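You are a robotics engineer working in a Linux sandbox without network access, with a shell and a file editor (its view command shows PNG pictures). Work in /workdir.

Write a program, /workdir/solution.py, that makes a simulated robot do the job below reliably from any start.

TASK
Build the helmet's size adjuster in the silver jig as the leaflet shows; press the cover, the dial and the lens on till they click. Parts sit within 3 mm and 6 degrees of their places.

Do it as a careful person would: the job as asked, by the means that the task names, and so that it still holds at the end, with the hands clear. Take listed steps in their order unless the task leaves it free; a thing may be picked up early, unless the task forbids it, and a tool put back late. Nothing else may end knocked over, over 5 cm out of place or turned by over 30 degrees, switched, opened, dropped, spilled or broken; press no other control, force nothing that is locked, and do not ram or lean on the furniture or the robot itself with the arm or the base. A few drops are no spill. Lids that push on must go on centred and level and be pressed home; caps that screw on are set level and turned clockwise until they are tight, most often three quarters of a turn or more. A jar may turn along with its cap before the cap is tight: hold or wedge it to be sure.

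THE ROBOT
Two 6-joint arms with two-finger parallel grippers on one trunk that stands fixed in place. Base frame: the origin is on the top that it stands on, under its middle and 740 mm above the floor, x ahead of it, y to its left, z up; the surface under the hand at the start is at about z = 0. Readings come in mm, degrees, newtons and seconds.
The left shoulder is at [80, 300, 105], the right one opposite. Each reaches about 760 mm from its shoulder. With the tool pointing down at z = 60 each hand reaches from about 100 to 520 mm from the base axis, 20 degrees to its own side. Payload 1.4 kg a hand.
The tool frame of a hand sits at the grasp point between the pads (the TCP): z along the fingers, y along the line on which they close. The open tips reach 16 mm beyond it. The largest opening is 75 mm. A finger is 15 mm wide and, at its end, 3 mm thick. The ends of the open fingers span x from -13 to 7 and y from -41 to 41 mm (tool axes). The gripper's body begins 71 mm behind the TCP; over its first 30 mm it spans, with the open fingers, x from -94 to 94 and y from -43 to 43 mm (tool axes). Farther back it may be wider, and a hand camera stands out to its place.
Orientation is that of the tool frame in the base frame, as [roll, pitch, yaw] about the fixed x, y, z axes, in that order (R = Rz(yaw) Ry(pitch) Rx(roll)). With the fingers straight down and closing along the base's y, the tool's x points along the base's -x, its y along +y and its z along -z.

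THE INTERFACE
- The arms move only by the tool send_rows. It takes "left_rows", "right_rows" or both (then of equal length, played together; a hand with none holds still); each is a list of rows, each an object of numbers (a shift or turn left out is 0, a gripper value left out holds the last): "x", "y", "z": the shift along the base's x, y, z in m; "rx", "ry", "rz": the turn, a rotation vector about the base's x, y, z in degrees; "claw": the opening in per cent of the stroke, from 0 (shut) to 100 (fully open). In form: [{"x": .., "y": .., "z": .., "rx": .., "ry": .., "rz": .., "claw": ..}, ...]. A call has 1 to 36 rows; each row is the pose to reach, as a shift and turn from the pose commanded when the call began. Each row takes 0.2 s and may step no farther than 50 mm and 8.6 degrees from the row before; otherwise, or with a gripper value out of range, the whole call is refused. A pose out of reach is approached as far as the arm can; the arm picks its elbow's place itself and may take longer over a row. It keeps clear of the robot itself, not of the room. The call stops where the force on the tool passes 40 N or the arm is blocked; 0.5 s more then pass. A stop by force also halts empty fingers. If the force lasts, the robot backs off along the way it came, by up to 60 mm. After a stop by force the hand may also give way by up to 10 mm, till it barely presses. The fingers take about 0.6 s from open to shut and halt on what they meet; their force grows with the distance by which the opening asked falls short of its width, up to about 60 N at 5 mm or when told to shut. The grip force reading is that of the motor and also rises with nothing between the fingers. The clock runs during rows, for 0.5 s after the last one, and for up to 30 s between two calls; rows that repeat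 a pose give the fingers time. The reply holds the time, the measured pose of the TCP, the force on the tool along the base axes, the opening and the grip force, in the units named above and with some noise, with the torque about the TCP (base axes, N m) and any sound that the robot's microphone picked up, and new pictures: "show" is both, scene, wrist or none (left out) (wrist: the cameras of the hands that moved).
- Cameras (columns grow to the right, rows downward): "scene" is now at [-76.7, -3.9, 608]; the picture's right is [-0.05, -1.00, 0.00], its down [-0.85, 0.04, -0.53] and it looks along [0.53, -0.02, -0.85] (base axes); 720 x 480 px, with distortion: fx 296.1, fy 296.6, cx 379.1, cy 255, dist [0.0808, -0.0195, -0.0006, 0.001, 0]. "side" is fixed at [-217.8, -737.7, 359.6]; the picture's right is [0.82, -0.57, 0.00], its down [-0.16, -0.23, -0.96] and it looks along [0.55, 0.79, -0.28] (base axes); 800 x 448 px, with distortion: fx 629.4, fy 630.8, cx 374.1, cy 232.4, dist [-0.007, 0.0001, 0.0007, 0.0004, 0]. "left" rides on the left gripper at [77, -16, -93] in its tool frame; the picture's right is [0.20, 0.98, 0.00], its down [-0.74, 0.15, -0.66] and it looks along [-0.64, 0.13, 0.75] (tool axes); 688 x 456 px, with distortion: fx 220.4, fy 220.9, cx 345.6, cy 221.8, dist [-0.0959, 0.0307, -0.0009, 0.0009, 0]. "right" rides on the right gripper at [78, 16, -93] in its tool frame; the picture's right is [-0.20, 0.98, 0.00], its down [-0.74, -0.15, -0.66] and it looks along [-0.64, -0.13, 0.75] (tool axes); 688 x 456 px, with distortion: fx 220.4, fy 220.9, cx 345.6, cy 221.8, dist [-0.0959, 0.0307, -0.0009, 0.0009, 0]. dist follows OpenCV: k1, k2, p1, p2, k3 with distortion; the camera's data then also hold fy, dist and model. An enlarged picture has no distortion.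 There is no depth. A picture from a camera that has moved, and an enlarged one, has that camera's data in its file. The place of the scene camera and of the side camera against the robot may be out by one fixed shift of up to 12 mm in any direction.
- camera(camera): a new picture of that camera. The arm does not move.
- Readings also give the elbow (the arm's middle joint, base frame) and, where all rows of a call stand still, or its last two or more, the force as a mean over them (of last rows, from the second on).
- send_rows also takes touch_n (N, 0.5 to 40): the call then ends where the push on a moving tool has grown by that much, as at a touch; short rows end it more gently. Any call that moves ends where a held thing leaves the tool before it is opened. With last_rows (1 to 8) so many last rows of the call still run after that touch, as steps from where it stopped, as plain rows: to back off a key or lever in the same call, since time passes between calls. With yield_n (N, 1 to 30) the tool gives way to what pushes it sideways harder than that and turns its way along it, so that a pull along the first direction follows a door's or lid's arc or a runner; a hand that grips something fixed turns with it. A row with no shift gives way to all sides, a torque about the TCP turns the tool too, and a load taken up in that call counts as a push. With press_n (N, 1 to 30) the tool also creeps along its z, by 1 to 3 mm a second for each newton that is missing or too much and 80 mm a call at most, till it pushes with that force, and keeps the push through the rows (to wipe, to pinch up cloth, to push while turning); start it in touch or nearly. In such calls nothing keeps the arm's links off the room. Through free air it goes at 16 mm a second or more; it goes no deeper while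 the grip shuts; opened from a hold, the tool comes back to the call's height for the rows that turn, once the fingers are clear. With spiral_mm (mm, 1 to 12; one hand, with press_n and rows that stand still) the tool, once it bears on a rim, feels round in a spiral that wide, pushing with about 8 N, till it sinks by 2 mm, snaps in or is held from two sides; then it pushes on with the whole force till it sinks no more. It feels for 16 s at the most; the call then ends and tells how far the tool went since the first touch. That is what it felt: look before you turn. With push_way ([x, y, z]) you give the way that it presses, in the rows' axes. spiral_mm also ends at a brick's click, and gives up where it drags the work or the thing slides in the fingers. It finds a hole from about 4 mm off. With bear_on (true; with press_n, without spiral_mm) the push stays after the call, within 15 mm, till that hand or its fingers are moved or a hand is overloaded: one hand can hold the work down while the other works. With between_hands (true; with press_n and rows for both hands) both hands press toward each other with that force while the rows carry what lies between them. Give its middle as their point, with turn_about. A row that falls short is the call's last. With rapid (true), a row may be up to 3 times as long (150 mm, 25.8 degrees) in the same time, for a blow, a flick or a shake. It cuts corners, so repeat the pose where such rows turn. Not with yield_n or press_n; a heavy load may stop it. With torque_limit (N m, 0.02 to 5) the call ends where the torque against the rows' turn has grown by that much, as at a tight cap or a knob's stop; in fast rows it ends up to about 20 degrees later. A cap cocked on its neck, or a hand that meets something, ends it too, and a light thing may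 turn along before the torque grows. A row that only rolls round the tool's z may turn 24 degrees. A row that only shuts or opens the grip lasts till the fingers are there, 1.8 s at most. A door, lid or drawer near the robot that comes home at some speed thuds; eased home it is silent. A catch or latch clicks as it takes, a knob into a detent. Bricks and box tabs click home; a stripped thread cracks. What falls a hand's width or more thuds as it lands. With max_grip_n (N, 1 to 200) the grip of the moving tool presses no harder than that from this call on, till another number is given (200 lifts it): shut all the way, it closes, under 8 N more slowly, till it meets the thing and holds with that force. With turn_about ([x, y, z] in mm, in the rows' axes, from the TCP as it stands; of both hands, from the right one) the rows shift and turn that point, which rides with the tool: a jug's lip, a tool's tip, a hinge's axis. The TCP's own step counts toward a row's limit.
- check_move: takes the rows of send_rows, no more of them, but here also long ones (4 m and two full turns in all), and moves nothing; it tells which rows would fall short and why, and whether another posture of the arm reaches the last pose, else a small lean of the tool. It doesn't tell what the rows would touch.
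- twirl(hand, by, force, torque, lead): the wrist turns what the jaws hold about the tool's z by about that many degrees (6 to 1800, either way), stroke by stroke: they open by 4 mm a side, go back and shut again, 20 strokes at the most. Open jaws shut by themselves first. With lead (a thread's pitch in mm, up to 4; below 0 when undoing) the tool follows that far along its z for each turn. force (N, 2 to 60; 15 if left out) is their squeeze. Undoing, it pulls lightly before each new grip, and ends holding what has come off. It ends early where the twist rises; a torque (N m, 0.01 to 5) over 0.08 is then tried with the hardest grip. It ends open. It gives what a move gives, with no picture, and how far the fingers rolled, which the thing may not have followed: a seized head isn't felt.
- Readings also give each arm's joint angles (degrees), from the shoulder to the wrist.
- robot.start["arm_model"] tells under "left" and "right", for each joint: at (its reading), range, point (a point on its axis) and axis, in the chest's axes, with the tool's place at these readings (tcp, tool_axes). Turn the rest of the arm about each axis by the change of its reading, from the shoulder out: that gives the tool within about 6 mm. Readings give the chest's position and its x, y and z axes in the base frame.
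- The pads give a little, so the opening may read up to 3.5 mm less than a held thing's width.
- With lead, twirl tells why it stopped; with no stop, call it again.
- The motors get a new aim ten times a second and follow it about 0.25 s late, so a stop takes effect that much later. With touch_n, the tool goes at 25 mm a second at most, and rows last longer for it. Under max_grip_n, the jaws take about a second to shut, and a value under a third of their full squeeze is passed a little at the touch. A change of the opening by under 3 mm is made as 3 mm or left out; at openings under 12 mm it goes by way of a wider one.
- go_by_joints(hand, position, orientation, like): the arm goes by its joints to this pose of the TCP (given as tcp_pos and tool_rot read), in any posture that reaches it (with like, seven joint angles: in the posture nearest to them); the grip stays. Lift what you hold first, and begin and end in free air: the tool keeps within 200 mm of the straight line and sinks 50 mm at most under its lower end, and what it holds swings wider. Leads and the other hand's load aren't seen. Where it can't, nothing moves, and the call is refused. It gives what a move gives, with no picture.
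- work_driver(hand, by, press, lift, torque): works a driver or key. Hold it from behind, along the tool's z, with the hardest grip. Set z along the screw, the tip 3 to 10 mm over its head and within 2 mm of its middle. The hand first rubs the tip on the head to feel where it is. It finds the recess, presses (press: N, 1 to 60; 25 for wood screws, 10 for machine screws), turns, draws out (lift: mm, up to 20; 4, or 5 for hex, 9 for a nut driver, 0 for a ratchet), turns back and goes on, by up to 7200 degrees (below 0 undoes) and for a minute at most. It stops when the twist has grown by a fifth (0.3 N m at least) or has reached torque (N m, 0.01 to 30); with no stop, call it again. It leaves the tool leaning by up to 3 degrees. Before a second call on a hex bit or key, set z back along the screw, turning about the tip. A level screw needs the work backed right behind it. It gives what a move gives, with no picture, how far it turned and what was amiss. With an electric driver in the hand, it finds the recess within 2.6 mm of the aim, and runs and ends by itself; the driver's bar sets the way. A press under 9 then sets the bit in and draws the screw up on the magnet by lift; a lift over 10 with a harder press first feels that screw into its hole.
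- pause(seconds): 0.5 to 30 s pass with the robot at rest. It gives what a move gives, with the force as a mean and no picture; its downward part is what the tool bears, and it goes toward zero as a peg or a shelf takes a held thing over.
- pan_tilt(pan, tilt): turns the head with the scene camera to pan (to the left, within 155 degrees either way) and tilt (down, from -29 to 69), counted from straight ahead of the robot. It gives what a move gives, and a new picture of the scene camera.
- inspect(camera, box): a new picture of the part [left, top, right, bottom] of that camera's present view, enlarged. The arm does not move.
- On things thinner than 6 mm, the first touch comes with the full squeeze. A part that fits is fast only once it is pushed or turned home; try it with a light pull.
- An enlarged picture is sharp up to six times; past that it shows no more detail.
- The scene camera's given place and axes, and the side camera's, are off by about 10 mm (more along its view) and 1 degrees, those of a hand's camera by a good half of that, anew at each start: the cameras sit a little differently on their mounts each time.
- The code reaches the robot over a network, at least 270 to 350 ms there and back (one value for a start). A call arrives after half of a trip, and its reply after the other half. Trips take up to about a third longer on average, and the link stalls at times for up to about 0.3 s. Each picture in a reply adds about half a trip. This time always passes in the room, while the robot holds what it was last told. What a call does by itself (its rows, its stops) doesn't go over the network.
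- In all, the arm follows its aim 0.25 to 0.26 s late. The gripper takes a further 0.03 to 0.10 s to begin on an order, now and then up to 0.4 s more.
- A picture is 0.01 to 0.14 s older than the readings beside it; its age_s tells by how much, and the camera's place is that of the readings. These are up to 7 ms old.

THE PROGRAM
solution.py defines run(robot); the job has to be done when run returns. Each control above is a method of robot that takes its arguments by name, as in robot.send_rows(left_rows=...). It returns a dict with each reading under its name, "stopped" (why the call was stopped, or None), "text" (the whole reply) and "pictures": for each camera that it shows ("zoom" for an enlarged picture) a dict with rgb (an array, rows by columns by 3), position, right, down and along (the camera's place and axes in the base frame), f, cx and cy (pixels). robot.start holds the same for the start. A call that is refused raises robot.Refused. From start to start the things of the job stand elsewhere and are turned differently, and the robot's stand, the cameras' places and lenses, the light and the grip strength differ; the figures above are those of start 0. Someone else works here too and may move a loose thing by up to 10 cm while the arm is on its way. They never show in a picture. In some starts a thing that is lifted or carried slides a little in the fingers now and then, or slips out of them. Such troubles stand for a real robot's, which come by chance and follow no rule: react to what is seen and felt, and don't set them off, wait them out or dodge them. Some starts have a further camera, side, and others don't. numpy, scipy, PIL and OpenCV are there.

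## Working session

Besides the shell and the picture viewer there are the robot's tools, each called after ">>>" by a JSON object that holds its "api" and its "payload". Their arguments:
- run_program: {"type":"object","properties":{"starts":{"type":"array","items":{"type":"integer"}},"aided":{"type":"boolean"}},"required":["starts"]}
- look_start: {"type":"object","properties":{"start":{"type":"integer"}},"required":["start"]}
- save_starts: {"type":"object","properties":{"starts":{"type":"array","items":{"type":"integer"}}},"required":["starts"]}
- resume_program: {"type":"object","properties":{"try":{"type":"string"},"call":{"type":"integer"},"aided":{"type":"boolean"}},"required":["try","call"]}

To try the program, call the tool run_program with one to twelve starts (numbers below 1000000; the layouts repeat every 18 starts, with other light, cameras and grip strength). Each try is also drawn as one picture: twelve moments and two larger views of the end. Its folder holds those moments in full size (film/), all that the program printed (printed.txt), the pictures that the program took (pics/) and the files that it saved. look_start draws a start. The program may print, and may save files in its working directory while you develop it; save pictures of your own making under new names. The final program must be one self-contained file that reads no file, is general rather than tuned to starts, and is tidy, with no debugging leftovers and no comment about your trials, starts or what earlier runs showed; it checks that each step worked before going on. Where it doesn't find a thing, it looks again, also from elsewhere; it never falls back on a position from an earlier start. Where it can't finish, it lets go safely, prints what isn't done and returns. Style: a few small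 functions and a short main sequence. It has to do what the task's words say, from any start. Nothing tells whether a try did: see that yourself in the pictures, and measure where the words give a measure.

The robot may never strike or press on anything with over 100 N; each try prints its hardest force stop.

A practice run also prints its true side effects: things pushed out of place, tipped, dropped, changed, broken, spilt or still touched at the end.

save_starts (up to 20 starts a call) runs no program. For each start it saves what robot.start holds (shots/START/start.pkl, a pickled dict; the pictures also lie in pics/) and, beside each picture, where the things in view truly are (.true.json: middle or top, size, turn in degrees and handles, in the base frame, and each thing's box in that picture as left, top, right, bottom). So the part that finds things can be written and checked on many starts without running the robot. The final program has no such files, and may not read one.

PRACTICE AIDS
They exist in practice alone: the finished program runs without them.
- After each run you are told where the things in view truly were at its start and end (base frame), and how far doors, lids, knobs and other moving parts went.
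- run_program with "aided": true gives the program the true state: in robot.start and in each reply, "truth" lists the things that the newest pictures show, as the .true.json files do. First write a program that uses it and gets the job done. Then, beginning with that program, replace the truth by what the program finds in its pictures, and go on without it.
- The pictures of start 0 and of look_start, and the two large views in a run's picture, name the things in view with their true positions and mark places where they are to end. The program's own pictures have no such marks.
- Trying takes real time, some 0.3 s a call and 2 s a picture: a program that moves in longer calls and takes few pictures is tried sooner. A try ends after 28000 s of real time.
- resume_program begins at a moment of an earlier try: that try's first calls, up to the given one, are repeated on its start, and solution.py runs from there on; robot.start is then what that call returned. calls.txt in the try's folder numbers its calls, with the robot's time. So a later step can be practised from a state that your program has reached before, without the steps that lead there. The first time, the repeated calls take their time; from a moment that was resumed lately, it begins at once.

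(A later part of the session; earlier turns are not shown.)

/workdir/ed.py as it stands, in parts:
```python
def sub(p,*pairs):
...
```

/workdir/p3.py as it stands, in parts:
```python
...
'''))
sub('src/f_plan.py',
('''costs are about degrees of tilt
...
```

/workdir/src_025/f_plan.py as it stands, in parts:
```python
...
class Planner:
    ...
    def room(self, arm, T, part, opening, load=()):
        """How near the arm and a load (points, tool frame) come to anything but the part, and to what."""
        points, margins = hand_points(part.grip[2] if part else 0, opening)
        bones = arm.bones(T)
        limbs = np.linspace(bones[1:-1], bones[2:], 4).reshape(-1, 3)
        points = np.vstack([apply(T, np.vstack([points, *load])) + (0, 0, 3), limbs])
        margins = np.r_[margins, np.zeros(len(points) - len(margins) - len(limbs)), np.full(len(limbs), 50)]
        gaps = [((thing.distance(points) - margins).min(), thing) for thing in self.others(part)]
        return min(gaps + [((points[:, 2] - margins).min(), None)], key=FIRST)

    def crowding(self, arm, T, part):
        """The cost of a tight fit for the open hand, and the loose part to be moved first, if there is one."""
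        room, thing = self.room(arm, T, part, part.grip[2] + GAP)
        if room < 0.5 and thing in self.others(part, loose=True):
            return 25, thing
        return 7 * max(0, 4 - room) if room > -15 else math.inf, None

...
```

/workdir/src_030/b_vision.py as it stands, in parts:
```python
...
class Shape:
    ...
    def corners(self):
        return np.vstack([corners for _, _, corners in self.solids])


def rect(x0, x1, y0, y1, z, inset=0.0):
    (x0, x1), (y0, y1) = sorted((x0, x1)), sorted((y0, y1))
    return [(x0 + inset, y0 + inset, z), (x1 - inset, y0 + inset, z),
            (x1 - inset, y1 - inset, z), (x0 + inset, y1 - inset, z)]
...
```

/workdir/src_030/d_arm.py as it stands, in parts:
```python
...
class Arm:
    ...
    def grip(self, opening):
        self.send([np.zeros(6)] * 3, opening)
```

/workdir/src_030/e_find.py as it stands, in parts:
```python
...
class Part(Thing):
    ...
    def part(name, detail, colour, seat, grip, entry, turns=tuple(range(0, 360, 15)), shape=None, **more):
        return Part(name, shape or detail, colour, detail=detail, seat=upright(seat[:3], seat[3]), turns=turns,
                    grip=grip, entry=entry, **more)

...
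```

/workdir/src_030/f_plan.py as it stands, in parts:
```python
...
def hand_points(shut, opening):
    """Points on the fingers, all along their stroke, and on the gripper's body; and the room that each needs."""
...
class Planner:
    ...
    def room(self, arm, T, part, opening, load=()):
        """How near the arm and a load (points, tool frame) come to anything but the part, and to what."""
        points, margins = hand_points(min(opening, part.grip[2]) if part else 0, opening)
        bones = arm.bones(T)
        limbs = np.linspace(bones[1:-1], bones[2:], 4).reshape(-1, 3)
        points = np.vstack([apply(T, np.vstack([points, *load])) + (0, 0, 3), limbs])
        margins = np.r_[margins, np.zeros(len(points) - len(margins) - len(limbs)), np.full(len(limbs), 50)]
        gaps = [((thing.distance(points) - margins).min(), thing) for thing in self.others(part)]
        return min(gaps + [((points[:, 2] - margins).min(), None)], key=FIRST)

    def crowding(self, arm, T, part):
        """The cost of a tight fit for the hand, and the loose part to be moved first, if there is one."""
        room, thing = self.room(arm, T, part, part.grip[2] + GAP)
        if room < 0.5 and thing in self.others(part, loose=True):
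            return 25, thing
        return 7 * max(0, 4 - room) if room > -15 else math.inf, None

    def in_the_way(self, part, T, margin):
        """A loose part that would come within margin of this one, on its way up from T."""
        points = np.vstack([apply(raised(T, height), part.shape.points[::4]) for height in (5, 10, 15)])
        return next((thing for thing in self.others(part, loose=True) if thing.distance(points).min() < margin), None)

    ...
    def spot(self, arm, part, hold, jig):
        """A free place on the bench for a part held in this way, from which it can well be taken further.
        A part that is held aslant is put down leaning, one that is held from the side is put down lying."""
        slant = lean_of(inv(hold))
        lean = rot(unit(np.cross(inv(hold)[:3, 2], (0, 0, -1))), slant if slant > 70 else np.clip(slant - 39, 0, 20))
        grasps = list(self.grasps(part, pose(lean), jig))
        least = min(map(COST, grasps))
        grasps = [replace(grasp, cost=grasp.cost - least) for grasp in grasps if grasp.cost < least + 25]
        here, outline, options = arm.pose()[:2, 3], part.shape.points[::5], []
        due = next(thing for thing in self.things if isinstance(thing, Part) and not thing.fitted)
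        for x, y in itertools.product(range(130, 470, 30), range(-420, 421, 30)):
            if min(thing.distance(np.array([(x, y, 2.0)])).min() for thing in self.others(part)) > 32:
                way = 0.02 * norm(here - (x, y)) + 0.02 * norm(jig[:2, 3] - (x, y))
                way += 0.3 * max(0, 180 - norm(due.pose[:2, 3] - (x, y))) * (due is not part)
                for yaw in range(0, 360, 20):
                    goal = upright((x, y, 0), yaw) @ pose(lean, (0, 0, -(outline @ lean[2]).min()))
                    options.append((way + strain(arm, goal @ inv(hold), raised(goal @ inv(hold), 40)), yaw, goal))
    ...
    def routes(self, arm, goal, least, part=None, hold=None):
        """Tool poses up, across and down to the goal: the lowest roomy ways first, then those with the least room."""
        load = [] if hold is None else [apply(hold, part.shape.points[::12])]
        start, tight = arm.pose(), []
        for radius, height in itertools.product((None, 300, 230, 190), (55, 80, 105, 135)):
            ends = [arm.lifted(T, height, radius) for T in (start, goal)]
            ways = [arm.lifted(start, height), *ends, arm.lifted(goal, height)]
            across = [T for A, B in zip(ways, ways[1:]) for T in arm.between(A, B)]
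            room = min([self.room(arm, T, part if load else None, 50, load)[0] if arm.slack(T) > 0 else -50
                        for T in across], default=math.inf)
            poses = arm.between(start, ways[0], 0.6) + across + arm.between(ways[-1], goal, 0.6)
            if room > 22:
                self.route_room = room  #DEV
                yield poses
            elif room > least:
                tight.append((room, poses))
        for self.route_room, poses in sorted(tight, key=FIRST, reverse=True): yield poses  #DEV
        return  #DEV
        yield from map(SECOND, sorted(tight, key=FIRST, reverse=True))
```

```bash
cd /workdir && python - <<'E'
from ed import sub
sub('src/b_vision.py',
('''        return np.vstack([corners for _, _, corners in self.solids])
''','''        return np.vstack([corners for _, _, corners in self.solids])

    def skin(self, step):
        """The corners, and every so many edge points."""
        return np.r_[self.corners(), self.points[::step]]
'''))
sub('src/f_plan.py',
('part.shape.points[::4])','part.shape.skin(4))'),
('part.shape.points[::5], []','part.shape.skin(5), []'),
('part.shape.points[::12])','part.shape.skin(12))'),
('"""The cost of a tight fit for the hand,','"""The cost of a tight fit for the open hand,'),
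('hand_points(min(opening, part.grip[2]) if part else 0, opening)','hand_points(part.grip[2] if part else 0, opening)'))
E
python build.py
```

```text
1781 lines dev
```

>>> {"api": "run_program", "payload": {"starts": [107,109,111,112,113,114,115,116,117,118,120,121]}}

```text
start 107: the program ran to its end; ended at 752 s after 479 calls; force stops 0; side effects: none; picture: runs/031_start107/film.png
truly, at the start (base frame, mm): adjuster housing middle [166.0, 64.0, 13.0], turned -175.0 degrees; toothed band middle [226.0, -47.0, 7.0], turned -144.0 degrees; toothed band middle [201.0, 325.0, 15.0], turned -64.0 degrees; pinion middle [351.0, 21.0, 24.0], turned -30.0 degrees; ratchet ring middle [408.0, -275.0, 14.0], turned -83.0 degrees; brass spacer middle [405.0, -380.0, 17.0], turned -90.0 degrees; lamp board middle [330.0, -276.0, 5.0], turned 148.0 degrees; adjuster cover middle [219.0, 352.0, 5.0], turned -39.0 degrees; ribbed dial middle [419.0, 92.0, 10.0], turned -37.0 degrees; lamp lens middle [152.0, -153.0, 6.0], turned -154.0 degrees; leaflet middle [590.0, -61.0, 133.0], turned -84.0 degrees
truly, at the end (base frame, mm): adjuster housing middle [340.0, -40.0, 25.0], turned -90.0 degrees; toothed band middle [340.0, 11.0, 22.0], turned -90.0 degrees; toothed band middle [340.0, -91.0, 25.0], turned 90.0 degrees; pinion middle [340.0, -41.0, 27.0], turned -94.0 degrees; ratchet ring middle [340.0, -41.0, 30.0], turned -14.0 degrees; brass spacer middle [340.0, -41.0, 36.0], turned -6.0 degrees; lamp board middle [340.0, -40.0, 47.0], turned -108.0 degrees; adjuster cover middle [340.0, -40.0, 21.0], turned -90.0 degrees; ribbed dial middle [340.0, -40.0, 36.0], turned -139.0 degrees; lamp lens middle [340.0, -40.0, 52.0],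 turned -54.0 degrees
The size adjuster is built.

start 109: the program ran to its end; ended at 834 s after 531 calls; force stops 0; side effects: none; picture: runs/031_start109/film.png
truly, at the start (base frame, mm): adjuster housing middle [462.0, 68.0, 13.0], turned -89.0 degrees; toothed band middle [268.0, 406.0, 7.0], turned 136.0 degrees; toothed band middle [215.0, 250.0, 7.0], turned 146.0 degrees; pinion middle [276.0, -56.0, 12.0], turned 160.0 degrees; ratchet ring middle [402.0, -233.0, 10.0], turned -91.0 degrees; brass spacer middle [405.0, -330.0, 17.0], turned -90.0 degrees; lamp board middle [142.0, -152.0, 5.0], turned -148.0 degrees; adjuster cover middle [585.0, 257.0, 5.0], turned 144.0 degrees; ribbed dial middle [460.0, -166.0, 10.0], turned -58.0 degrees; lamp lens middle [475.0, -234.0, 6.0], turned -58.0 degrees; leaflet middle [625.0, -61.0, 133.0], turned -86.0 degrees
truly, at the end (base frame, mm): adjuster housing middle [340.0, 10.0, 25.0], turned -90.0 degrees; toothed band middle [340.0, -41.0, 25.0], turned 90.0 degrees; toothed band middle [341.0, 60.0, 22.0], turned -90.0 degrees; pinion middle [341.0, 10.0, 27.0], turned 88.0 degrees; ratchet ring middle [340.0, 9.0, 30.0], turned -61.0 degrees; brass spacer middle [340.0, 9.0, 36.0], turned -153.0 degrees; adjuster cover middle [340.0, 10.0, 21.0], turned 90.0 degrees; ribbed dial middle [340.0, 10.0, 36.0], turned 38.0 degrees; lamp lens middle [340.0, 10.0, 52.0], turned 56.0 degrees
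The size adjuster is built.

start 111: the program ran to its end; ended at 737 s after 488 calls; force stops 0; side effects: none; picture: runs/031_start111/film.png
truly, at the start (base frame, mm): adjuster housing middle [446.0, 44.0, 13.0], turned 96.0 degrees; toothed band middle [213.0, 195.0, 7.0], turned -128.0 degrees; toothed band middle [328.0, 425.0, 10.0], turned 179.0 degrees; pinion middle [323.0, 54.0, 24.0], turned 148.0 degrees; ratchet ring middle [415.0, -180.0, 10.0], turned -87.0 degrees; brass spacer middle [405.0, -280.0, 17.0], turned -90.0 degrees; lamp board middle [159.0, -110.0, 5.0], turned 172.0 degrees; adjuster cover middle [430.0, 221.0, 5.0], turned 26.0 degrees; ribbed dial middle [307.0, -128.0, 10.0], turned 119.0 degrees; lamp lens middle [454.0, -64.0, 6.0], turned 17.0 degrees; leaflet middle [616.0, 42.0, 133.0], turned -86.0 degrees
truly, at the end (base frame, mm): adjuster housing middle [340.0, 60.0, 25.0], turned 90.0 degrees; toothed band middle [340.0, 110.0, 22.0], turned -89.0 degrees; toothed band middle [340.0, 10.0, 25.0], turned 89.0 degrees; pinion middle [341.0, 60.0, 27.0], turned -114.0 degrees; ratchet ring middle [341.0, 61.0, 30.0], turned 89.0 degrees; brass spacer middle [341.0, 61.0, 36.0], turned -87.0 degrees; lamp board middle [340.0, 61.0, 47.0], turned -144.0 degrees; adjuster cover middle [340.0, 60.0, 21.0], turned -90.0 degrees; ribbed dial middle [340.0, 60.0, 36.0], turned 31.0 degrees; lamp lens middle [340.0, 60.0, 52.0], turned -118.0 degrees
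The size adjuster is built.

start 112: the program ran to its end; ended at 747 s after 496 calls; force stops 0; side effects: none; picture: runs/031_start112/film.png
truly, at the start (base frame, mm): adjuster housing middle [35.0, 147.0, 13.0], turned 32.0 degrees; toothed band middle [231.0, 352.0, 15.0], turned 164.0 degrees; toothed band middle [401.0, 317.0, 10.0], turned 1.0 degrees; pinion middle [190.0, 60.0, 12.0], turned -9.0 degrees; ratchet ring middle [305.0, -270.0, 18.0], turned -90.0 degrees; brass spacer middle [305.0, -330.0, 17.0], turned -90.0 degrees; lamp board middle [237.0, -194.0, 5.0], turned 112.0 degrees; adjuster cover middle [159.0, 224.0, 5.0], turned 172.0 degrees; ribbed dial middle [107.0, 60.0, 10.0], turned 20.0 degrees; lamp lens middle [377.0, -351.0, 6.0], turned 170.0 degrees; leaflet middle [547.0, -65.0, 133.0], turned -95.0 degrees
truly, at the end (base frame, mm): adjuster housing middle [240.0, 10.0, 25.0], turned 90.0 degrees; toothed band middle [240.0, -40.0, 25.0], turned 90.0 degrees; toothed band middle [240.0, 61.0, 22.0], turned -90.0 degrees; pinion middle [240.0, 11.0, 27.0], turned -57.0 degrees; ratchet ring middle [240.0, 11.0, 30.0], turned -28.0 degrees; brass spacer middle [240.0, 10.0, 36.0], turned 8.0 degrees; lamp board middle [240.0, 10.0, 47.0], turned 170.0 degrees; adjuster cover middle [240.0, 10.0, 21.0], turned -90.0 degrees; ribbed dial middle [240.0, 10.0, 36.0], turned 35.0 degrees; lamp lens middle [240.0, 10.0, 52.0], turned -173.0 degrees
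The size adjuster is built.

start 113: the program ran to its end; ended at 814 s after 547 calls; force stops 0; side effects: none; picture: runs/031_start113/film.png
truly, at the start (base frame, mm): adjuster housing middle [186.0, 381.0, 13.0], turned 109.0 degrees; toothed band middle [466.0, 376.0, 19.0], turned 75.0 degrees; toothed band middle [245.0, 82.0, 7.0], turned 105.0 degrees; pinion middle [411.0, 50.0, 12.0], turned -120.0 degrees; ratchet ring middle [409.0, -202.0, 14.0], turned -94.0 degrees; brass spacer middle [405.0, -280.0, 17.0], turned -90.0 degrees; lamp board middle [418.0, -64.0, 5.0], turned -134.0 degrees; adjuster cover middle [291.0, 430.0, 5.0], turned -146.0 degrees; ribbed dial middle [253.0, -275.0, 10.0], turned 62.0 degrees; lamp lens middle [223.0, -203.0, 6.0], turned 83.0 degrees; leaflet middle [618.0, 0.0, 133.0], turned -101.0 degrees
truly, at the end (base frame, mm): adjuster housing middle [340.0, 60.0, 25.0], turned -90.0 degrees; toothed band middle [340.0, 10.0, 25.0], turned 89.0 degrees; toothed band middle [340.0, 110.0, 22.0], turned -90.0 degrees; pinion middle [341.0, 61.0, 27.0], turned 178.0 degrees; ratchet ring middle [341.0, 61.0, 30.0], turned -103.0 degrees; brass spacer middle [341.0, 61.0, 36.0], turned 178.0 degrees; lamp board middle [340.0, 61.0, 47.0], turned -34.0 degrees; adjuster cover middle [340.0, 60.0, 21.0], turned 90.0 degrees; ribbed dial middle [340.0, 60.0, 36.0], turned 17.0 degrees; lamp lens middle [340.0, 60.0, 52.0], turned -131.0 degrees
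Trying again, as the lamp board isn't where it seemed to be.
The size adjuster is built.

start 114: the program ran to its end; ended at 717 s after 461 calls; force stops 0; side effects: none; picture: runs/031_start114/film.png
truly, at the start (base frame, mm): adjuster housing middle [86.0, 452.0, 13.0], turned 34.0 degrees; toothed band middle [163.0, 163.0, 14.0], turned 69.0 degrees; toothed band middle [400.0, 453.0, 17.0], turned -34.0 degrees; pinion middle [417.0, 113.0, 12.0], turned -112.0 degrees; ratchet ring middle [354.0, -129.0, 10.0], turned -88.0 degrees; brass spacer middle [355.0, -230.0, 17.0], turned -90.0 degrees; lamp board middle [207.0, 28.0, 5.0], turned -59.0 degrees; adjuster cover middle [167.0, 223.0, 5.0], turned 77.0 degrees; ribbed dial middle [166.0, -132.0, 10.0], turned -66.0 degrees; lamp lens middle [209.0, -54.0, 6.0], turned 141.0 degrees; leaflet middle [602.0, 160.0, 133.0], turned -90.0 degrees
truly, at the end (base frame, mm): adjuster housing middle [290.0, 110.0, 25.0], turned -90.0 degrees; toothed band middle [290.0, 160.0, 22.0], turned -90.0 degrees; toothed band middle [290.0, 60.0, 25.0], turned 90.0 degrees; pinion middle [290.0, 110.0, 27.0], turned 162.0 degrees; brass spacer middle [290.0, 110.0, 36.0], turned -158.0 degrees; lamp board middle [290.0, 110.0, 47.0], turned -35.0 degrees; adjuster cover middle [290.0, 110.0, 21.0], turned 90.0 degrees; ribbed dial middle [290.0, 110.0, 36.0], turned -132.0 degrees; lamp lens middle [290.0, 110.0, 52.0], turned 159.0 degrees
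The size adjuster is built.

start 115: the program ran to its end; ended at 815 s after 532 calls; force stops 0; side effects: none; picture: runs/031_start115/film.png
truly, at the start (base frame, mm): adjuster housing middle [172.0, 89.0, 13.0], turned -93.0 degrees; toothed band middle [194.0, 301.0, 12.0], turned 100.0 degrees; toothed band middle [393.0, 243.0, 11.0], turned -54.0 degrees; pinion middle [335.0, 86.0, 24.0], turned -83.0 degrees; ratchet ring middle [406.0, -180.0, 10.0], turned -97.0 degrees; brass spacer middle [405.0, -280.0, 17.0], turned -90.0 degrees; lamp board middle [502.0, -150.0, 5.0], turned 90.0 degrees; adjuster cover middle [212.0, 410.0, 5.0], turned -90.0 degrees; ribbed dial middle [144.0, -218.0, 10.0], turned 39.0 degrees; lamp lens middle [446.0, 75.0, 6.0], turned 67.0 degrees; leaflet middle [632.0, 106.0, 133.0], turned -84.0 degrees
truly, at the end (base frame, mm): adjuster housing middle [340.0, 60.0, 25.0], turned -90.0 degrees; toothed band middle [340.0, 10.0, 25.0], turned 90.0 degrees; toothed band middle [340.0, 111.0, 22.0], turned -90.0 degrees; pinion middle [339.0, 61.0, 27.0], turned -91.0 degrees; ratchet ring middle [339.0, 61.0, 30.0], turned -111.0 degrees; brass spacer middle [339.0, 61.0, 36.0], turned -122.0 degrees; lamp board middle [339.0, 60.0, 47.0], turned 117.0 degrees; adjuster cover middle [340.0, 60.0, 21.0], turned 90.0 degrees; ribbed dial middle [340.0, 60.0, 36.0], turned -28.0 degrees; lamp lens middle [340.0, 60.0, 52.0], turned -13.0 degrees
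Trying again, as the lens isn't where it seemed to be.
The size adjuster is built.

start 116: the program ran to its end; ended at 663 s after 448 calls; force stops 0; side effects: none; picture: runs/031_start116/film.png
truly, at the start (base frame, mm): adjuster housing middle [200.0, -45.0, 13.0], turned 2.0 degrees; toothed band middle [327.0, 342.0, 14.0], turned 137.0 degrees; toothed band middle [499.0, 242.0, 14.0], turned -33.0 degrees; pinion middle [222.0, -211.0, 12.0], turned -67.0 degrees; ratchet ring middle [404.0, -285.0, 10.0], turned -81.0 degrees; brass spacer middle [405.0, -380.0, 17.0], turned -90.0 degrees; lamp board middle [460.0, -188.0, 5.0], turned 105.0 degrees; adjuster cover middle [164.0, 130.0, 5.0], turned 12.0 degrees; ribbed dial middle [286.0, -317.0, 10.0], turned -10.0 degrees; lamp lens middle [296.0, -244.0, 6.0], turned -7.0 degrees; leaflet middle [653.0, -51.0, 133.0], turned -96.0 degrees
truly, at the end (base frame, mm): adjuster housing middle [340.0, -40.0, 25.0], turned 90.0 degrees; toothed band middle [340.0, -91.0, 25.0], turned 89.0 degrees; toothed band middle [340.0, 10.0, 22.0], turned -90.0 degrees; pinion middle [341.0, -40.0, 27.0], turned -11.0 degrees; ratchet ring middle [341.0, -40.0, 30.0], turned -3.0 degrees; brass spacer middle [341.0, -40.0, 36.0], turned -26.0 degrees; lamp board middle [341.0, -41.0, 47.0], turned 129.0 degrees; adjuster cover middle [340.0, -40.0, 21.0], turned 90.0 degrees; ribbed dial middle [340.0, -40.0, 36.0], turned 38.0 degrees; lamp lens middle [340.0, -40.0, 52.0], turned 22.0 degrees
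The size adjuster is built.

start 117: the program ran to its end; ended at 863 s after 588 calls; force stops 0; side effects: none; picture: runs/031_start117/film.png
truly, at the start (base frame, mm): adjuster housing middle [140.0, 180.0, 13.0], turned 61.0 degrees; toothed band middle [372.0, 40.0, 21.0], turned -173.0 degrees; toothed band middle [517.0, 247.0, 14.0], turned -30.0 degrees; pinion middle [240.0, -73.0, 12.0], turned -52.0 degrees; ratchet ring middle [405.0, -320.0, 18.0], turned -90.0 degrees; brass spacer middle [405.0, -380.0, 17.0], turned -90.0 degrees; lamp board middle [265.0, -26.0, 5.0], turned 92.0 degrees; adjuster cover middle [170.0, -32.0, 5.0], turned -62.0 degrees; ribbed dial middle [163.0, -125.0, 10.0], turned 76.0 degrees; lamp lens middle [335.0, -213.0, 6.0], turned -35.0 degrees; leaflet middle [600.0, -77.0, 133.0], turned -98.0 degrees
truly, at the end (base frame, mm): toothed band middle [340.0, 11.0, 22.0], turned -89.0 degrees; toothed band middle [340.0, -90.0, 25.0], turned 90.0 degrees; pinion middle [340.0, -41.0, 27.0], turned -13.0 degrees; ratchet ring middle [341.0, -41.0, 30.0], turned 14.0 degrees; brass spacer middle [340.0, -42.0, 36.0], turned -20.0 degrees; lamp board middle [341.0, -41.0, 47.0], turned 7.0 degrees; adjuster cover middle [340.0, -40.0, 21.0], turned -90.0 degrees; ribbed dial middle [340.0, -40.0, 36.0], turned 127.0 degrees; lamp lens middle [340.0, -40.0, 52.0], turned 101.0 degrees
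The size adjuster is built.

start 118: the program ran to its end; ended at 756 s after 512 calls; force stops 0; side effects: none; picture: runs/031_start118/film.png
truly, at the start (base frame, mm): adjuster housing middle [347.0, 62.0, 13.0], turned 116.0 degrees; toothed band middle [182.0, 35.0, 16.0], turned 67.0 degrees; toothed band middle [366.0, 266.0, 19.0], turned -79.0 degrees; pinion middle [375.0, -398.0, 12.0], turned 6.0 degrees; ratchet ring middle [305.0, -270.0, 18.0], turned -90.0 degrees; brass spacer middle [305.0, -330.0, 17.0], turned -90.0 degrees; lamp board middle [426.0, -401.0, 5.0], turned 167.0 degrees; adjuster cover middle [123.0, 53.0, 5.0], turned -6.0 degrees; ribbed dial middle [60.0, -111.0, 10.0], turned 57.0 degrees; lamp lens middle [209.0, -205.0, 6.0], turned -13.0 degrees; leaflet middle [494.0, -124.0, 133.0], turned -91.0 degrees
truly, at the end (base frame, mm): adjuster housing middle [240.0, 10.0, 25.0], turned 90.0 degrees; toothed band middle [240.0, 60.0, 22.0], turned -90.0 degrees; toothed band middle [240.0, -40.0, 25.0], turned 90.0 degrees; pinion middle [239.0, 11.0, 27.0], turned 82.0 degrees; ratchet ring middle [239.0, 11.0, 30.0], turned -47.0 degrees; brass spacer middle [239.0, 11.0, 36.0], turned -4.0 degrees; lamp board middle [239.0, 11.0, 47.0], turned -111.0 degrees; adjuster cover middle [240.0, 10.0, 21.0], turned -90.0 degrees; ribbed dial middle [240.0, 10.0, 36.0], turned 62.0 degrees; lamp lens middle [240.0, 10.0, 52.0], turned -50.0 degrees
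The size adjuster is built.

start 120: the program ran to its end; ended at 793 s after 532 calls; force stops 0; side effects: none; picture: runs/031_start120/film.png
truly, at the start (base frame, mm): adjuster housing middle [450.0, 62.0, 13.0], turned -133.0 degrees; toothed band middle [286.0, 303.0, 7.0], turned -147.0 degrees; toothed band middle [233.0, -34.0, 7.0], turned 124.0 degrees; pinion middle [231.0, -240.0, 12.0], turned -160.0 degrees; ratchet ring middle [405.0, -270.0, 18.0], turned -94.0 degrees; brass spacer middle [405.0, -330.0, 17.0], turned -90.0 degrees; lamp board middle [356.0, -365.0, 5.0], turned 52.0 degrees; adjuster cover middle [590.0, 258.0, 5.0], turned 55.0 degrees; ribbed dial middle [302.0, -328.0, 10.0], turned 69.0 degrees; lamp lens middle [478.0, -321.0, 6.0], turned -25.0 degrees; leaflet middle [631.0, -107.0, 133.0], turned -85.0 degrees
truly, at the end (base frame, mm): adjuster housing middle [340.0, 10.0, 25.0], turned -90.0 degrees; toothed band middle [340.0, -40.0, 25.0], turned 90.0 degrees; toothed band middle [341.0, 61.0, 22.0], turned -90.0 degrees; pinion middle [340.0, 10.0, 27.0], turned -50.0 degrees; ratchet ring middle [340.0, 10.0, 30.0], turned 13.0 degrees; brass spacer middle [340.0, 9.0, 36.0], turned -107.0 degrees; lamp board middle [341.0, 10.0, 47.0], turned -149.0 degrees; adjuster cover middle [340.0, 10.0, 21.0], turned 90.0 degrees; ribbed dial middle [340.0, 10.0, 36.0], turned -161.0 degrees; lamp lens middle [340.0, 10.0, 52.0], turned -86.0 degrees
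Trying again, as the right arm doesn't get to its place.
The size adjuster is built.

start 121: the program ran to its end; ended at 658 s after 434 calls; force stops 0; side effects: none; picture: runs/031_start121/film.png
truly, at the start (base frame, mm): adjuster housing middle [221.0, 117.0, 13.0], turned 112.0 degrees; toothed band middle [169.0, 234.0, 7.0], turned -178.0 degrees; toothed band middle [367.0, 290.0, 7.0], turned -14.0 degrees; pinion middle [134.0, -98.0, 12.0], turned -39.0 degrees; ratchet ring middle [305.0, -370.0, 18.0], turned -90.0 degrees; brass spacer middle [305.0, -430.0, 17.0], turned -90.0 degrees; lamp board middle [394.0, -139.0, 5.0], turned -100.0 degrees; adjuster cover middle [125.0, 60.0, 5.0], turned -31.0 degrees; ribbed dial middle [173.0, -489.0, 10.0], turned -168.0 degrees; lamp lens middle [235.0, -289.0, 6.0], turned -11.0 degrees; leaflet middle [541.0, -82.0, 133.0], turned -87.0 degrees
truly, at the end (base frame, mm): adjuster housing middle [240.0, -90.0, 25.0], turned 90.0 degrees; toothed band middle [241.0, -39.0, 22.0], turned -90.0 degrees; toothed band middle [241.0, -140.0, 25.0], turned 90.0 degrees; pinion middle [241.0, -90.0, 27.0], turned -66.0 degrees; ratchet ring middle [240.0, -90.0, 30.0], turned -33.0 degrees; brass spacer middle [241.0, -90.0, 36.0], turned -28.0 degrees; lamp board middle [241.0, -90.0, 47.0], turned -108.0 degrees; adjuster cover middle [240.0, -90.0, 21.0], turned -90.0 degrees; ribbed dial middle [240.0, -90.0, 36.0], turned -60.0 degrees; lamp lens middle [240.0, -90.0, 52.0], turned -6.0 degrees
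The size adjuster is built.
```

```bash
cd /workdir; mkdir -p src_031 && cp src/* src_031/; for d in runs/031_*; do echo $d CHECK $(grep -c CHECK $d/log.txt) TROUBLE $(grep -c TROUBLE $d/log.txt) DOUBT $(grep -c DOUBT $d/log.txt) probes $(grep -c probe $d/log.txt) $(grep -h "! call" $d/log.txt | grep -v "snap" | wc -l); done; grep -B25 -A25 "TROUBLE" runs/031_start120/log.txt | cut -c1-200; cat t27.py
```

```text
runs/031_start107 CHECK 0 TROUBLE 0 DOUBT 0 probes 10 0
runs/031_start109 CHECK 0 TROUBLE 0 DOUBT 0 probes 11 0
runs/031_start111 CHECK 0 TROUBLE 0 DOUBT 0 probes 12 0
runs/031_start112 CHECK 21 TROUBLE 0 DOUBT 0 probes 10 0
runs/031_start113 CHECK 0 TROUBLE 1 DOUBT 0 probes 12 0
runs/031_start114 CHECK 0 TROUBLE 0 DOUBT 0 probes 10 0
runs/031_start115 CHECK 0 TROUBLE 1 DOUBT 0 probes 10 0
runs/031_start116 CHECK 0 TROUBLE 0 DOUBT 0 probes 11 0
runs/031_start117 CHECK 2 TROUBLE 0 DOUBT 0 probes 16 0
runs/031_start118 CHECK 0 TROUBLE 0 DOUBT 0 probes 14 0
runs/031_start120 CHECK 0 TROUBLE 1 DOUBT 0 probes 11 0
runs/031_start121 CHECK 0 TROUBLE 0 DOUBT 0 probes 10 0
  #8 jig 0.71 [ 0.1  0.5 -0.4 -0.0  0.3  0.2] at [341.0  10.6  -0.4] tilt 0
  #9 housing held 0.62 [-0.0  0.0  0.1  0.1  0.1  0.0] at [340.9   8.5  23.7] tilt 1
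     ready [ 0.2 -0.1  8.5  0.1 -0.8 -0.2] F [-0.6, 0.9, -0.1] open 31.0
     down 4 [ 0.1 -1.1  7.2 -0.0 -0.1 -0.2] F [-0.2, 0.4, 0.1] open 31.0
     down 0 [-0.5 -0.0  0.9 -0.0 -0.0  0.2] F [-0.5, -0.8, 3.1] open 31.0
     press [-0.5 -0.3  0.7 -0.3 -0.4  0.1] F [2.3, -4.1, 6.1] open 31.0
     open  F [-0.6, 0.1, -0.5] open 43.2
  #10 jig 0.75 [-0.1  0.3  0.3  0.1 -0.2 -0.1] at [340.9  10.3   0.3] tilt 0
  #11 housing seated 0.61 [-0.0  0.5  0.3  0.0 -0.0  0.0] at [340.9  10.6  12.3] tilt 0
== left band t=88
  snapshot call 56
  plan left band right cost 19 tilt 8 lean 6 x -13 room 13.8 [  50.9  302.4   92.5    1.4   -6.1 -106.7]
     go room 31 [-0.1 -1.3  2.8  0.4  0.0 -0.0] F [0.1, 0.7, 0.5] open 43.2
     go room 45 [-7.3  0.0  1.2 -0.1 -0.5 -0.1] F [2.8, 2.1, 0.3] open 75.1
  calibrate right 0.95 [ 1.9 -1.3 -3.9 -0.1 -0.6 -0.0]
  #12 jig 0.74 [-5.0  7.2  1.3  1.3  0.2  5.1] at [335.9  17.3   1.3] tilt 1
  error right [-0.3 -1.7 -0.2  0.8 -1.1 -4.8]
     go room 26 [ 2.4 -0.9 -1.7 -0.7  0.8 -0.5] F [0.4, 1.0, 0.5] open 22.9
  #13 left band rough 0.76 [ 2.7  0.4 -5.9 -3.8  1.0 -0.5] at [233.4 -33.2  -0.8] tilt 3
  #14 left band fine 0.77 [-0.8  0.1 -0.1 -0.3  0.3 -0.0] at [232.6 -33.1  -1.0] tilt 3
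     grasp [-0.2 -0.6 -0.8  0.3 -0.1  0.2] F [0.3, 0.5, -0.6] open 22.9
     shut  F [1.0, 1.3, 1.1] open 13.0
  #15 left band held 0.63 [ 0.3 -0.8  0.3  0.6 -0.1 -0.1] at [231.9 -34.1  26.5] tilt 2
  seating 13 None
     go room 46 [ 1.5 -2.3  7.2  0.3 -0.1 -0.5] F [-0.5, -0.5, 0.9] open 13.0
TROUBLE the right arm doesn't get to its place
  spot [220.0  30.0   0.0] -100 0
     go room 33 [-0.7  1.3 -0.8 -0.4  1.0  0.5] F [1.2, 1.4, -0.4] open 13.0
     touch [-1.5 -1.9  2.4  0.2 -0.1 -0.2] F [0.4, 1.3, 2.9] open 13.0
     touch [-1.7 -1.8  1.9  0.2 -0.2 -0.1] F [0.9, 1.4, 4.7] open 13.0
     open  F [0.0, 0.4, 0.5] open 22.9
     go room 40 [-0.5 -3.0  1.8 -0.5  0.2  0.4] F [-0.6, -1.4, 0.0] open 31.0
  stand 0.90 [14.7 -7.0 -5.3 -0.4 -0.9 -0.4]
  #16 search leaflet 4.9 (536,-115,1 t0); jig 5.5 (341,10,0 t0); rail tray 6.4 (421,290,-1 t1); peg tray 5.5 (404,-269,0 t0); left band 2.5 (286,302,1 t1); right band 2.4 (216,23,5 t1); pinion 2.1 (23
  snapshot call 103
  plan left band left cost 5 tilt 0 lean 1 x -13 room 13.0 [-64.2 337.7  88.1  -1.2   0.7 -36.0]
     go room 26 [-2.5  4.8  2.9 -0.2  0.3  0.6] F [0.2, 0.8, 0.9] open 23.2
  #17 left band rough 0.73 [ 4.5 -2.2 -5.7 -0.4  0.0  0.6] at [220.7  21.2  -1.1] tilt 2
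  #18 left band fine 0.70 [-0.3  0.4  0.8  0.9  1.9  0.1] at [220.3  21.6  -0.3] tilt 1
     grasp [ 0.6  0.5 -0.0  0.4 -0.3 -0.2] F [0.4, -3.3, 0.0] open 23.2
     shut  F [0.3, -0.5, -0.2] open 13.0
  #19 left band held 0.76 [ 0.9 -0.2  0.1 -0.1 -0.1 -0.2] at [222.3  19.6  23.9] tilt 1
  seating 3 None
     go room 24 [-1.0  0.9  5.7 -0.4 -0.0  0.3] F [-0.6, -0.1, 0.4] open 13.0
  #20 jig 0.73 [ 0.0  0.1 -1.8  0.2  0.2 -0.1] at [341.0  10.2  -1.8] tilt 0
  #21 left band held 0.67 [-0.1  0.3  0.4  0.1  0.0  0.0] at [340.2  59.8  48.2] tilt 1
  #22 jig 0.74 [ 0.1 -0.0  0.1  0.0 -0.1  0.0] at [341.1  10.0   0.1] tilt 0
  #23 left band held 0.67 [-0.0  0.0 -0.0 -0.0 -0.1 -0.0] at [340.2  59.8  48.1] tilt 1
  probe [0.0 0.0 0.0]
  #24 jig 0.72 [0.3 0.7 0.0 0.0 0.1 0.1] at [341.3  10.7   0.0] tilt 0
  #25 left band held 0.76 [ 0.1  0.0  0.0  0.1 -0.2  0.1] at [340.8  59.7  29.0] tilt 1
import glob,re,sys
import numpy as np
for run in sorted(f for p in sys.argv[1:] for f in glob.glob('runs/%s*'%p)):
    L=open(run+'/log.txt').read()
    g=[(np.hypot(*map(float,m.group(3).split()[:2])),m.group(1),m.group(2)) for m in re.finditer(r'#\d+ ([a-z ]+) rough ([\d.]+) \[([^\]]*)\]',L)]
    sh={}
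    for m in re.finditer(r'#\d+ ([a-z ]+?) (rough|fine|held|seated) ([\d.]+)',L): sh.setdefault(m.group(2),[]).append((float(m.group(3)),m.group(1)))
    jig=[float(x) for x in re.findall(r'#\d+ jig ([\d.]+)',L)]
    print(run[5:],'maxgap',['%.0f %s %s'%x for x in sorted(g)[::-1][:2]],'| jig %.2f'%min(jig),'|',' '.join('%s %.2f %s'%(k,*min(v)) for k,v in sh.items()),'| cal',re.findall(r'calibrate \w+ ([\d.]+)',L),'probes',L.count('  probe')-L.count('=='),'wring',L.count('wring'),'DOUBT',L.count('DOUBT'),'scouts',L.count(' scout '),'-50:',L.count('room -50'))
```

```bash
cd /workdir && awk '$1>=78 && $1<=92' runs/031_start120/trace.txt | cut -c1-300; python t27.py 030 031
```

```text
80 r 26 ask [108.6 116.2  19.2   3.7  -1.7 146.5] went [110.1 113.9  26.4   3.7  -2.1 146.0] at [344.0  75.6  75.4] F [-0.5, -0.5, 0.9] M [-0.02, -0.01, 0.01] J [54.3, 50.2, 0.0, 43.1, 78.9, 84.1, -40.4] op 13.0 
81 r 2 ask [-1.6  2.2 -7.2 -0.0  0.0  0.0] went [ -2.0   0.4 -13.3  -0.5   0.3   0.2] at [342.0  76.0  62.1] F [-3.8, -6.3, -2.0] M [0.05, -0.05, 0.04] J [54.5, 50.1, 0.0, 46.2, 76.5, 84.2, -40.4] op 13.0 
82 r 2 ask [ 0.5  2.0  6.1 -0.0  0.0  0.0] went [ 1.7  4.9  9.4  0.9 -0.5  0.1] at [343.7  80.9  71.5] F [-1.7, -3.4, -1.3] M [0.04, 0.0, 0.03] J [54.7, 50.9, 0.0, 42.6, 78.2, 84.2, -40.3] op 13.0 
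83 r 2 ask [-1.3 -3.1 -3.3  0.0 -0.0 -0.0] went [ -2.6  -4.7 -12.6  -1.2   0.8  -0.1] at [341.1  76.2  58.9] F [-3.0, -3.9, -2.9] M [0.03, -0.06, 0.03] J [54.6, 50.5, 0.0, 46.3, 76.4, 84.1, -40.4] op 13.0 
84 r 2 ask [ 1.5  1.9  9.3  0.0 -0.0 -0.0] went [ 3.3  4.9 21.6  1.5 -1.0 -0.0] at [344.4  81.1  80.5] F [-1.8, -1.3, -0.5] M [0.0, -0.03, 0.02] J [54.6, 51.1, 0.0, 40.2, 80.0, 84.1, -40.4] op 13.0 
85 r 3 ask [ 0.0  0.0 25.0  0.0  0.0  0.0] went [-0.6 -2.0 19.5 -0.4  0.3  0.1] at [343.8  79.1 100.0] F [-1.1, -3.3, -1.5] M [0.04, -0.06, 0.04] J [54.6, 54.7, 0.0, 28.9, 88.3, 84.1, -40.4] op 13.0 
87 r 7 ask [-121.3  -33.2  -50.5   -0.7    0.7   -9.8] went [-121.9  -31.9  -51.4   -1.2    1.7   -9.3] at [221.9  47.2  48.6] F [1.2, 1.4, -0.4] M [0.02, 0.04, 0.0] J [65.6, 27.7, 0.0, 86.6, 57.8, 86.2, -20.1] op 13.0 
88 r 3 ask [  0.6  -1.3 -20.1   0.4  -1.0  -0.5] went [ -0.8  -3.3 -20.6   0.3  -0.9  -0.6] at [221.1  43.9  28.0] F [0.8, 0.5, -0.8] M [0.0, 0.06, 0.02] J [65.8, 27.3, 0.0, 91.9, 52.0, 87.0, -19.4] op 13.0 
89 r 6 ask [0.0 0.0 0.0 0.0 0.0 0.0] went [ 0.0  0.0 -4.1  0.3 -0.1 -0.0] at [221.1  43.9  23.9] F [0.4, 1.3, 2.9] M [-0.19, 0.09, 0.02] J [65.8, 27.3, 0.0, 92.9, 50.8, 87.0, -19.4] op 13.0 {'press_n': 3, 'push_way': [0, 0, -1]}
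90 r 6 ask [0.0 0.0 0.0 0.0 0.0 0.0] went [-0.3  0.1 -0.4 -0.0 -0.1  0.1] at [220.8  44.0  23.5] F [0.9, 1.4, 4.7] M [-0.19, 0.09, 0.01] J [65.9, 27.3, 0.0, 93.1, 50.6, 87.1, -19.3] op 13.0 {'press_n': 3, 'push_way': [0, 0, -1]}
91 r 3 ask [0.0 0.0 3.3 0.0 0.0 0.0] went [0.1 0.0 0.2 0.0 0.0 0.0] at [220.9  44.0  23.7] F [0.3, -0.1, 1.1] M [-0.04, 0.02, -0.02] J [65.9, 27.3, 0.0, 93.0, 50.6, 87.1, -19.3] op 13.0 
92 r 3 ask [0.0 0.0 0.0 0.0 0.0 0.0] went [-0.4  0.5 -1.0  0.1 -0.3  0.1] at [220.5  44.5  22.7] F [0.0, 0.4, 0.5] M [-0.04, 0.04, 0.01] J [66.0, 27.2, 0.0, 93.3, 50.2, 87.3, -19.3] op 22.9 
030_start100 maxgap ['42 dial 0.08', '8 lamp board 0.75'] | jig 0.62 | rough 0.08 dial fine 0.66 dial held 0.65 pinion seated 0.00 pinion | cal ['0.97', '0.96'] probes 1 wring 1 DOUBT 0 scouts 2 -50: 0
030_start102 maxgap ['8 pinion 0.76', '7 lamp board 0.76'] | jig 0.64 | rough 0.63 housing fine 0.66 right band held 0.56 housing seated 0.00 pinion | cal ['0.96', '0.97'] probes 0 wring 2 DOUBT 0 scouts 0 -50: 0
030_start103 maxgap ['11 dial 0.69', '9 ratchet ring 0.68'] | jig 0.66 | rough 0.59 housing fine 0.61 housing held 0.61 housing seated 0.00 pinion | cal ['0.95', '0.96'] probes 0 wring 1 DOUBT 0 scouts 0 -50: 0
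030_start104 maxgap ['12 lamp board 0.88', '11 ratchet ring 0.81'] | jig 0.67 | rough 0.72 dial fine 0.68 housing held 0.69 housing seated 0.00 pinion | cal ['0.96', '0.94'] probes 1 wring 2 DOUBT 0 scouts 0 -50: 0
030_start105 maxgap ['7 housing 0.64', '5 pinion 0.76'] | jig 0.65 | rough 0.64 housing fine 0.66 housing held 0.65 housing seated 0.00 pinion | cal ['0.96', '0.96'] probes 1 wring 0 DOUBT 0 scouts 0 -50: 0
030_start106 maxgap ['27 cover 0.88', '21 right band 0.56'] | jig 0.63 | rough 0.56 right band fine 0.59 housing held 0.61 housing seated 0.00 pinion | cal ['0.97', '0.96'] probes 6 wring 3 DOUBT 0 scouts 0 -50: 0
030_start91 maxgap ['14 spacer 0.78', '9 ratchet ring 0.76'] | jig 0.64 | rough 0.70 left band fine 0.68 dial held 0.67 housing seated 0.00 pinion | cal ['0.97', '0.95'] probes 1 wring 0 DOUBT 0 scouts 0 -50: 0
030_start93 maxgap ['17 right band 0.82', '12 cover 0.84'] | jig 0.67 | rough 0.68 spacer fine 0.67 housing held 0.64 ratchet ring seated 0.00 pinion | cal ['0.96', '0.96'] probes 0 wring 1 DOUBT 0 scouts 0 -50: 0
030_start94 maxgap ['12 left band 0.76', '11 lens 0.79'] | jig 0.67 | rough 0.57 housing fine 0.60 housing held 0.59 housing seated 0.00 pinion | cal ['0.96', '0.97'] probes 0 wring 0 DOUBT 0 scouts 0 -50: 0
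030_start97 maxgap ['13 cover 0.86', '9 left band 0.59'] | jig 0.63 | rough 0.59 left band fine 0.58 left band held 0.54 housing seated 0.00 pinion | cal ['0.95', '0.97'] probes 0 wring 1 DOUBT 0 scouts 0 -50: 0
030_start98 maxgap ['38 housing 0.15', '10 spacer 0.83'] | jig 0.70 | rough 0.15 housing fine 0.69 pinion held 0.70 left band seated 0.00 pinion | cal ['0.97', '0.97'] probes 2 wring 1 DOUBT 0 scouts 0 -50: 0
030_start99 maxgap ['34 dial 0.09', '13 housing 0.62'] | jig 0.64 | rough 0.09 dial fine 0.63 right band held 0.65 housing seated 0.00 pinion | cal ['0.95', '0.95'] probes 9 wring 0 DOUBT 0 scouts 0 -50: 0
031_start107 maxgap ['7 cover 0.92', '6 spacer 0.76'] | jig 0.65 | rough 0.64 housing fine 0.64 pinion held 0.64 right band seated 0.00 pinion | cal ['0.96', '0.97'] probes 0 wring 1 DOUBT 0 scouts 0 -50: 0
031_start109 maxgap ['14 spacer 0.80', '12 right band 0.66'] | jig 0.64 | rough 0.60 housing fine 0.57 housing held 0.57 right band seated 0.00 pinion | cal ['0.96', '0.98'] probes 1 wring 1 DOUBT 0 scouts 0 -50: 0
031_start111 maxgap ['17 right band 0.77', '11 left band 0.75'] | jig 0.65 | rough 0.71 pinion fine 0.67 dial held 0.63 housing seated 0.00 pinion | cal ['0.97', '0.97'] probes 2 wring 1 DOUBT 0 scouts 0 -50: 0
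031_start112 maxgap ['11 lens 0.80', '11 left band 0.76'] | jig 0.64 | rough 0.59 housing fine 0.61 housing held 0.57 housing seated 0.00 pinion | cal ['0.96', '0.96'] probes 0 wring 0 DOUBT 0 scouts 0 -50: 0
031_start113 maxgap ['15 lamp board 0.18', '14 spacer 0.82'] | jig 0.63 | rough 0.18 lamp board fine 0.68 pinion held 0.63 housing seated 0.00 pinion | cal ['0.97', '0.97'] probes 2 wring 3 DOUBT 0 scouts 1 -50: 0
031_start114 maxgap ['8 housing 0.68', '5 spacer 0.75'] | jig 0.66 | rough 0.68 housing fine 0.73 dial held 0.66 housing seated 0.00 pinion | cal ['0.97', '0.97'] probes 0 wring 1 DOUBT 0 scouts 1 -50: 0
031_start115 maxgap ['38 lens 0.23', '13 cover 0.87'] | jig 0.65 | rough 0.23 lens fine 0.55 left band held 0.53 housing seated 0.00 pinion | cal ['0.95', '0.96'] probes 0 wring 0 DOUBT 0 scouts 0 -50: 0
031_start116 maxgap ['11 ratchet ring 0.76', '9 spacer 0.78'] | jig 0.60 | rough 0.69 housing fine 0.69 pinion held 0.66 housing seated 0.00 pinion | cal ['0.96', '0.97'] probes 1 wring 0 DOUBT 0 scouts 0 -50: 0
031_start117 maxgap ['13 housing 0.56', '13 housing 0.71'] | jig 0.65 | rough 0.56 housing fine 0.58 right band held 0.63 left band seated 0.00 pinion | cal ['0.93', '0.97'] probes 6 wring 4 DOUBT 0 scouts 0 -50: 0
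031_start118 maxgap ['6 lamp board 0.77', '4 ratchet ring 0.68'] | jig 0.67 | rough 0.65 housing fine 0.64 housing held 0.66 housing seated 0.00 pinion | cal ['0.97', '0.96'] probes 4 wring 1 DOUBT 0 scouts 0 -50: 0
031_start120 maxgap ['7 lamp board 0.76', '7 lens 0.77'] | jig 0.66 | rough 0.68 housing fine 0.64 pinion held 0.62 housing seated 0.00 pinion | cal ['0.96', '0.95'] probes 1 wring 0 DOUBT 0 scouts 0 -50: 0
031_start121 maxgap ['12 dial 0.71', '8 ratchet ring 0.78'] | jig 0.66 | rough 0.62 housing fine 0.60 housing held 0.58 housing seated 0.00 pinion | cal ['0.96', '0.95'] probes 0 wring 1 DOUBT 0 scouts 0 -50: 0
```

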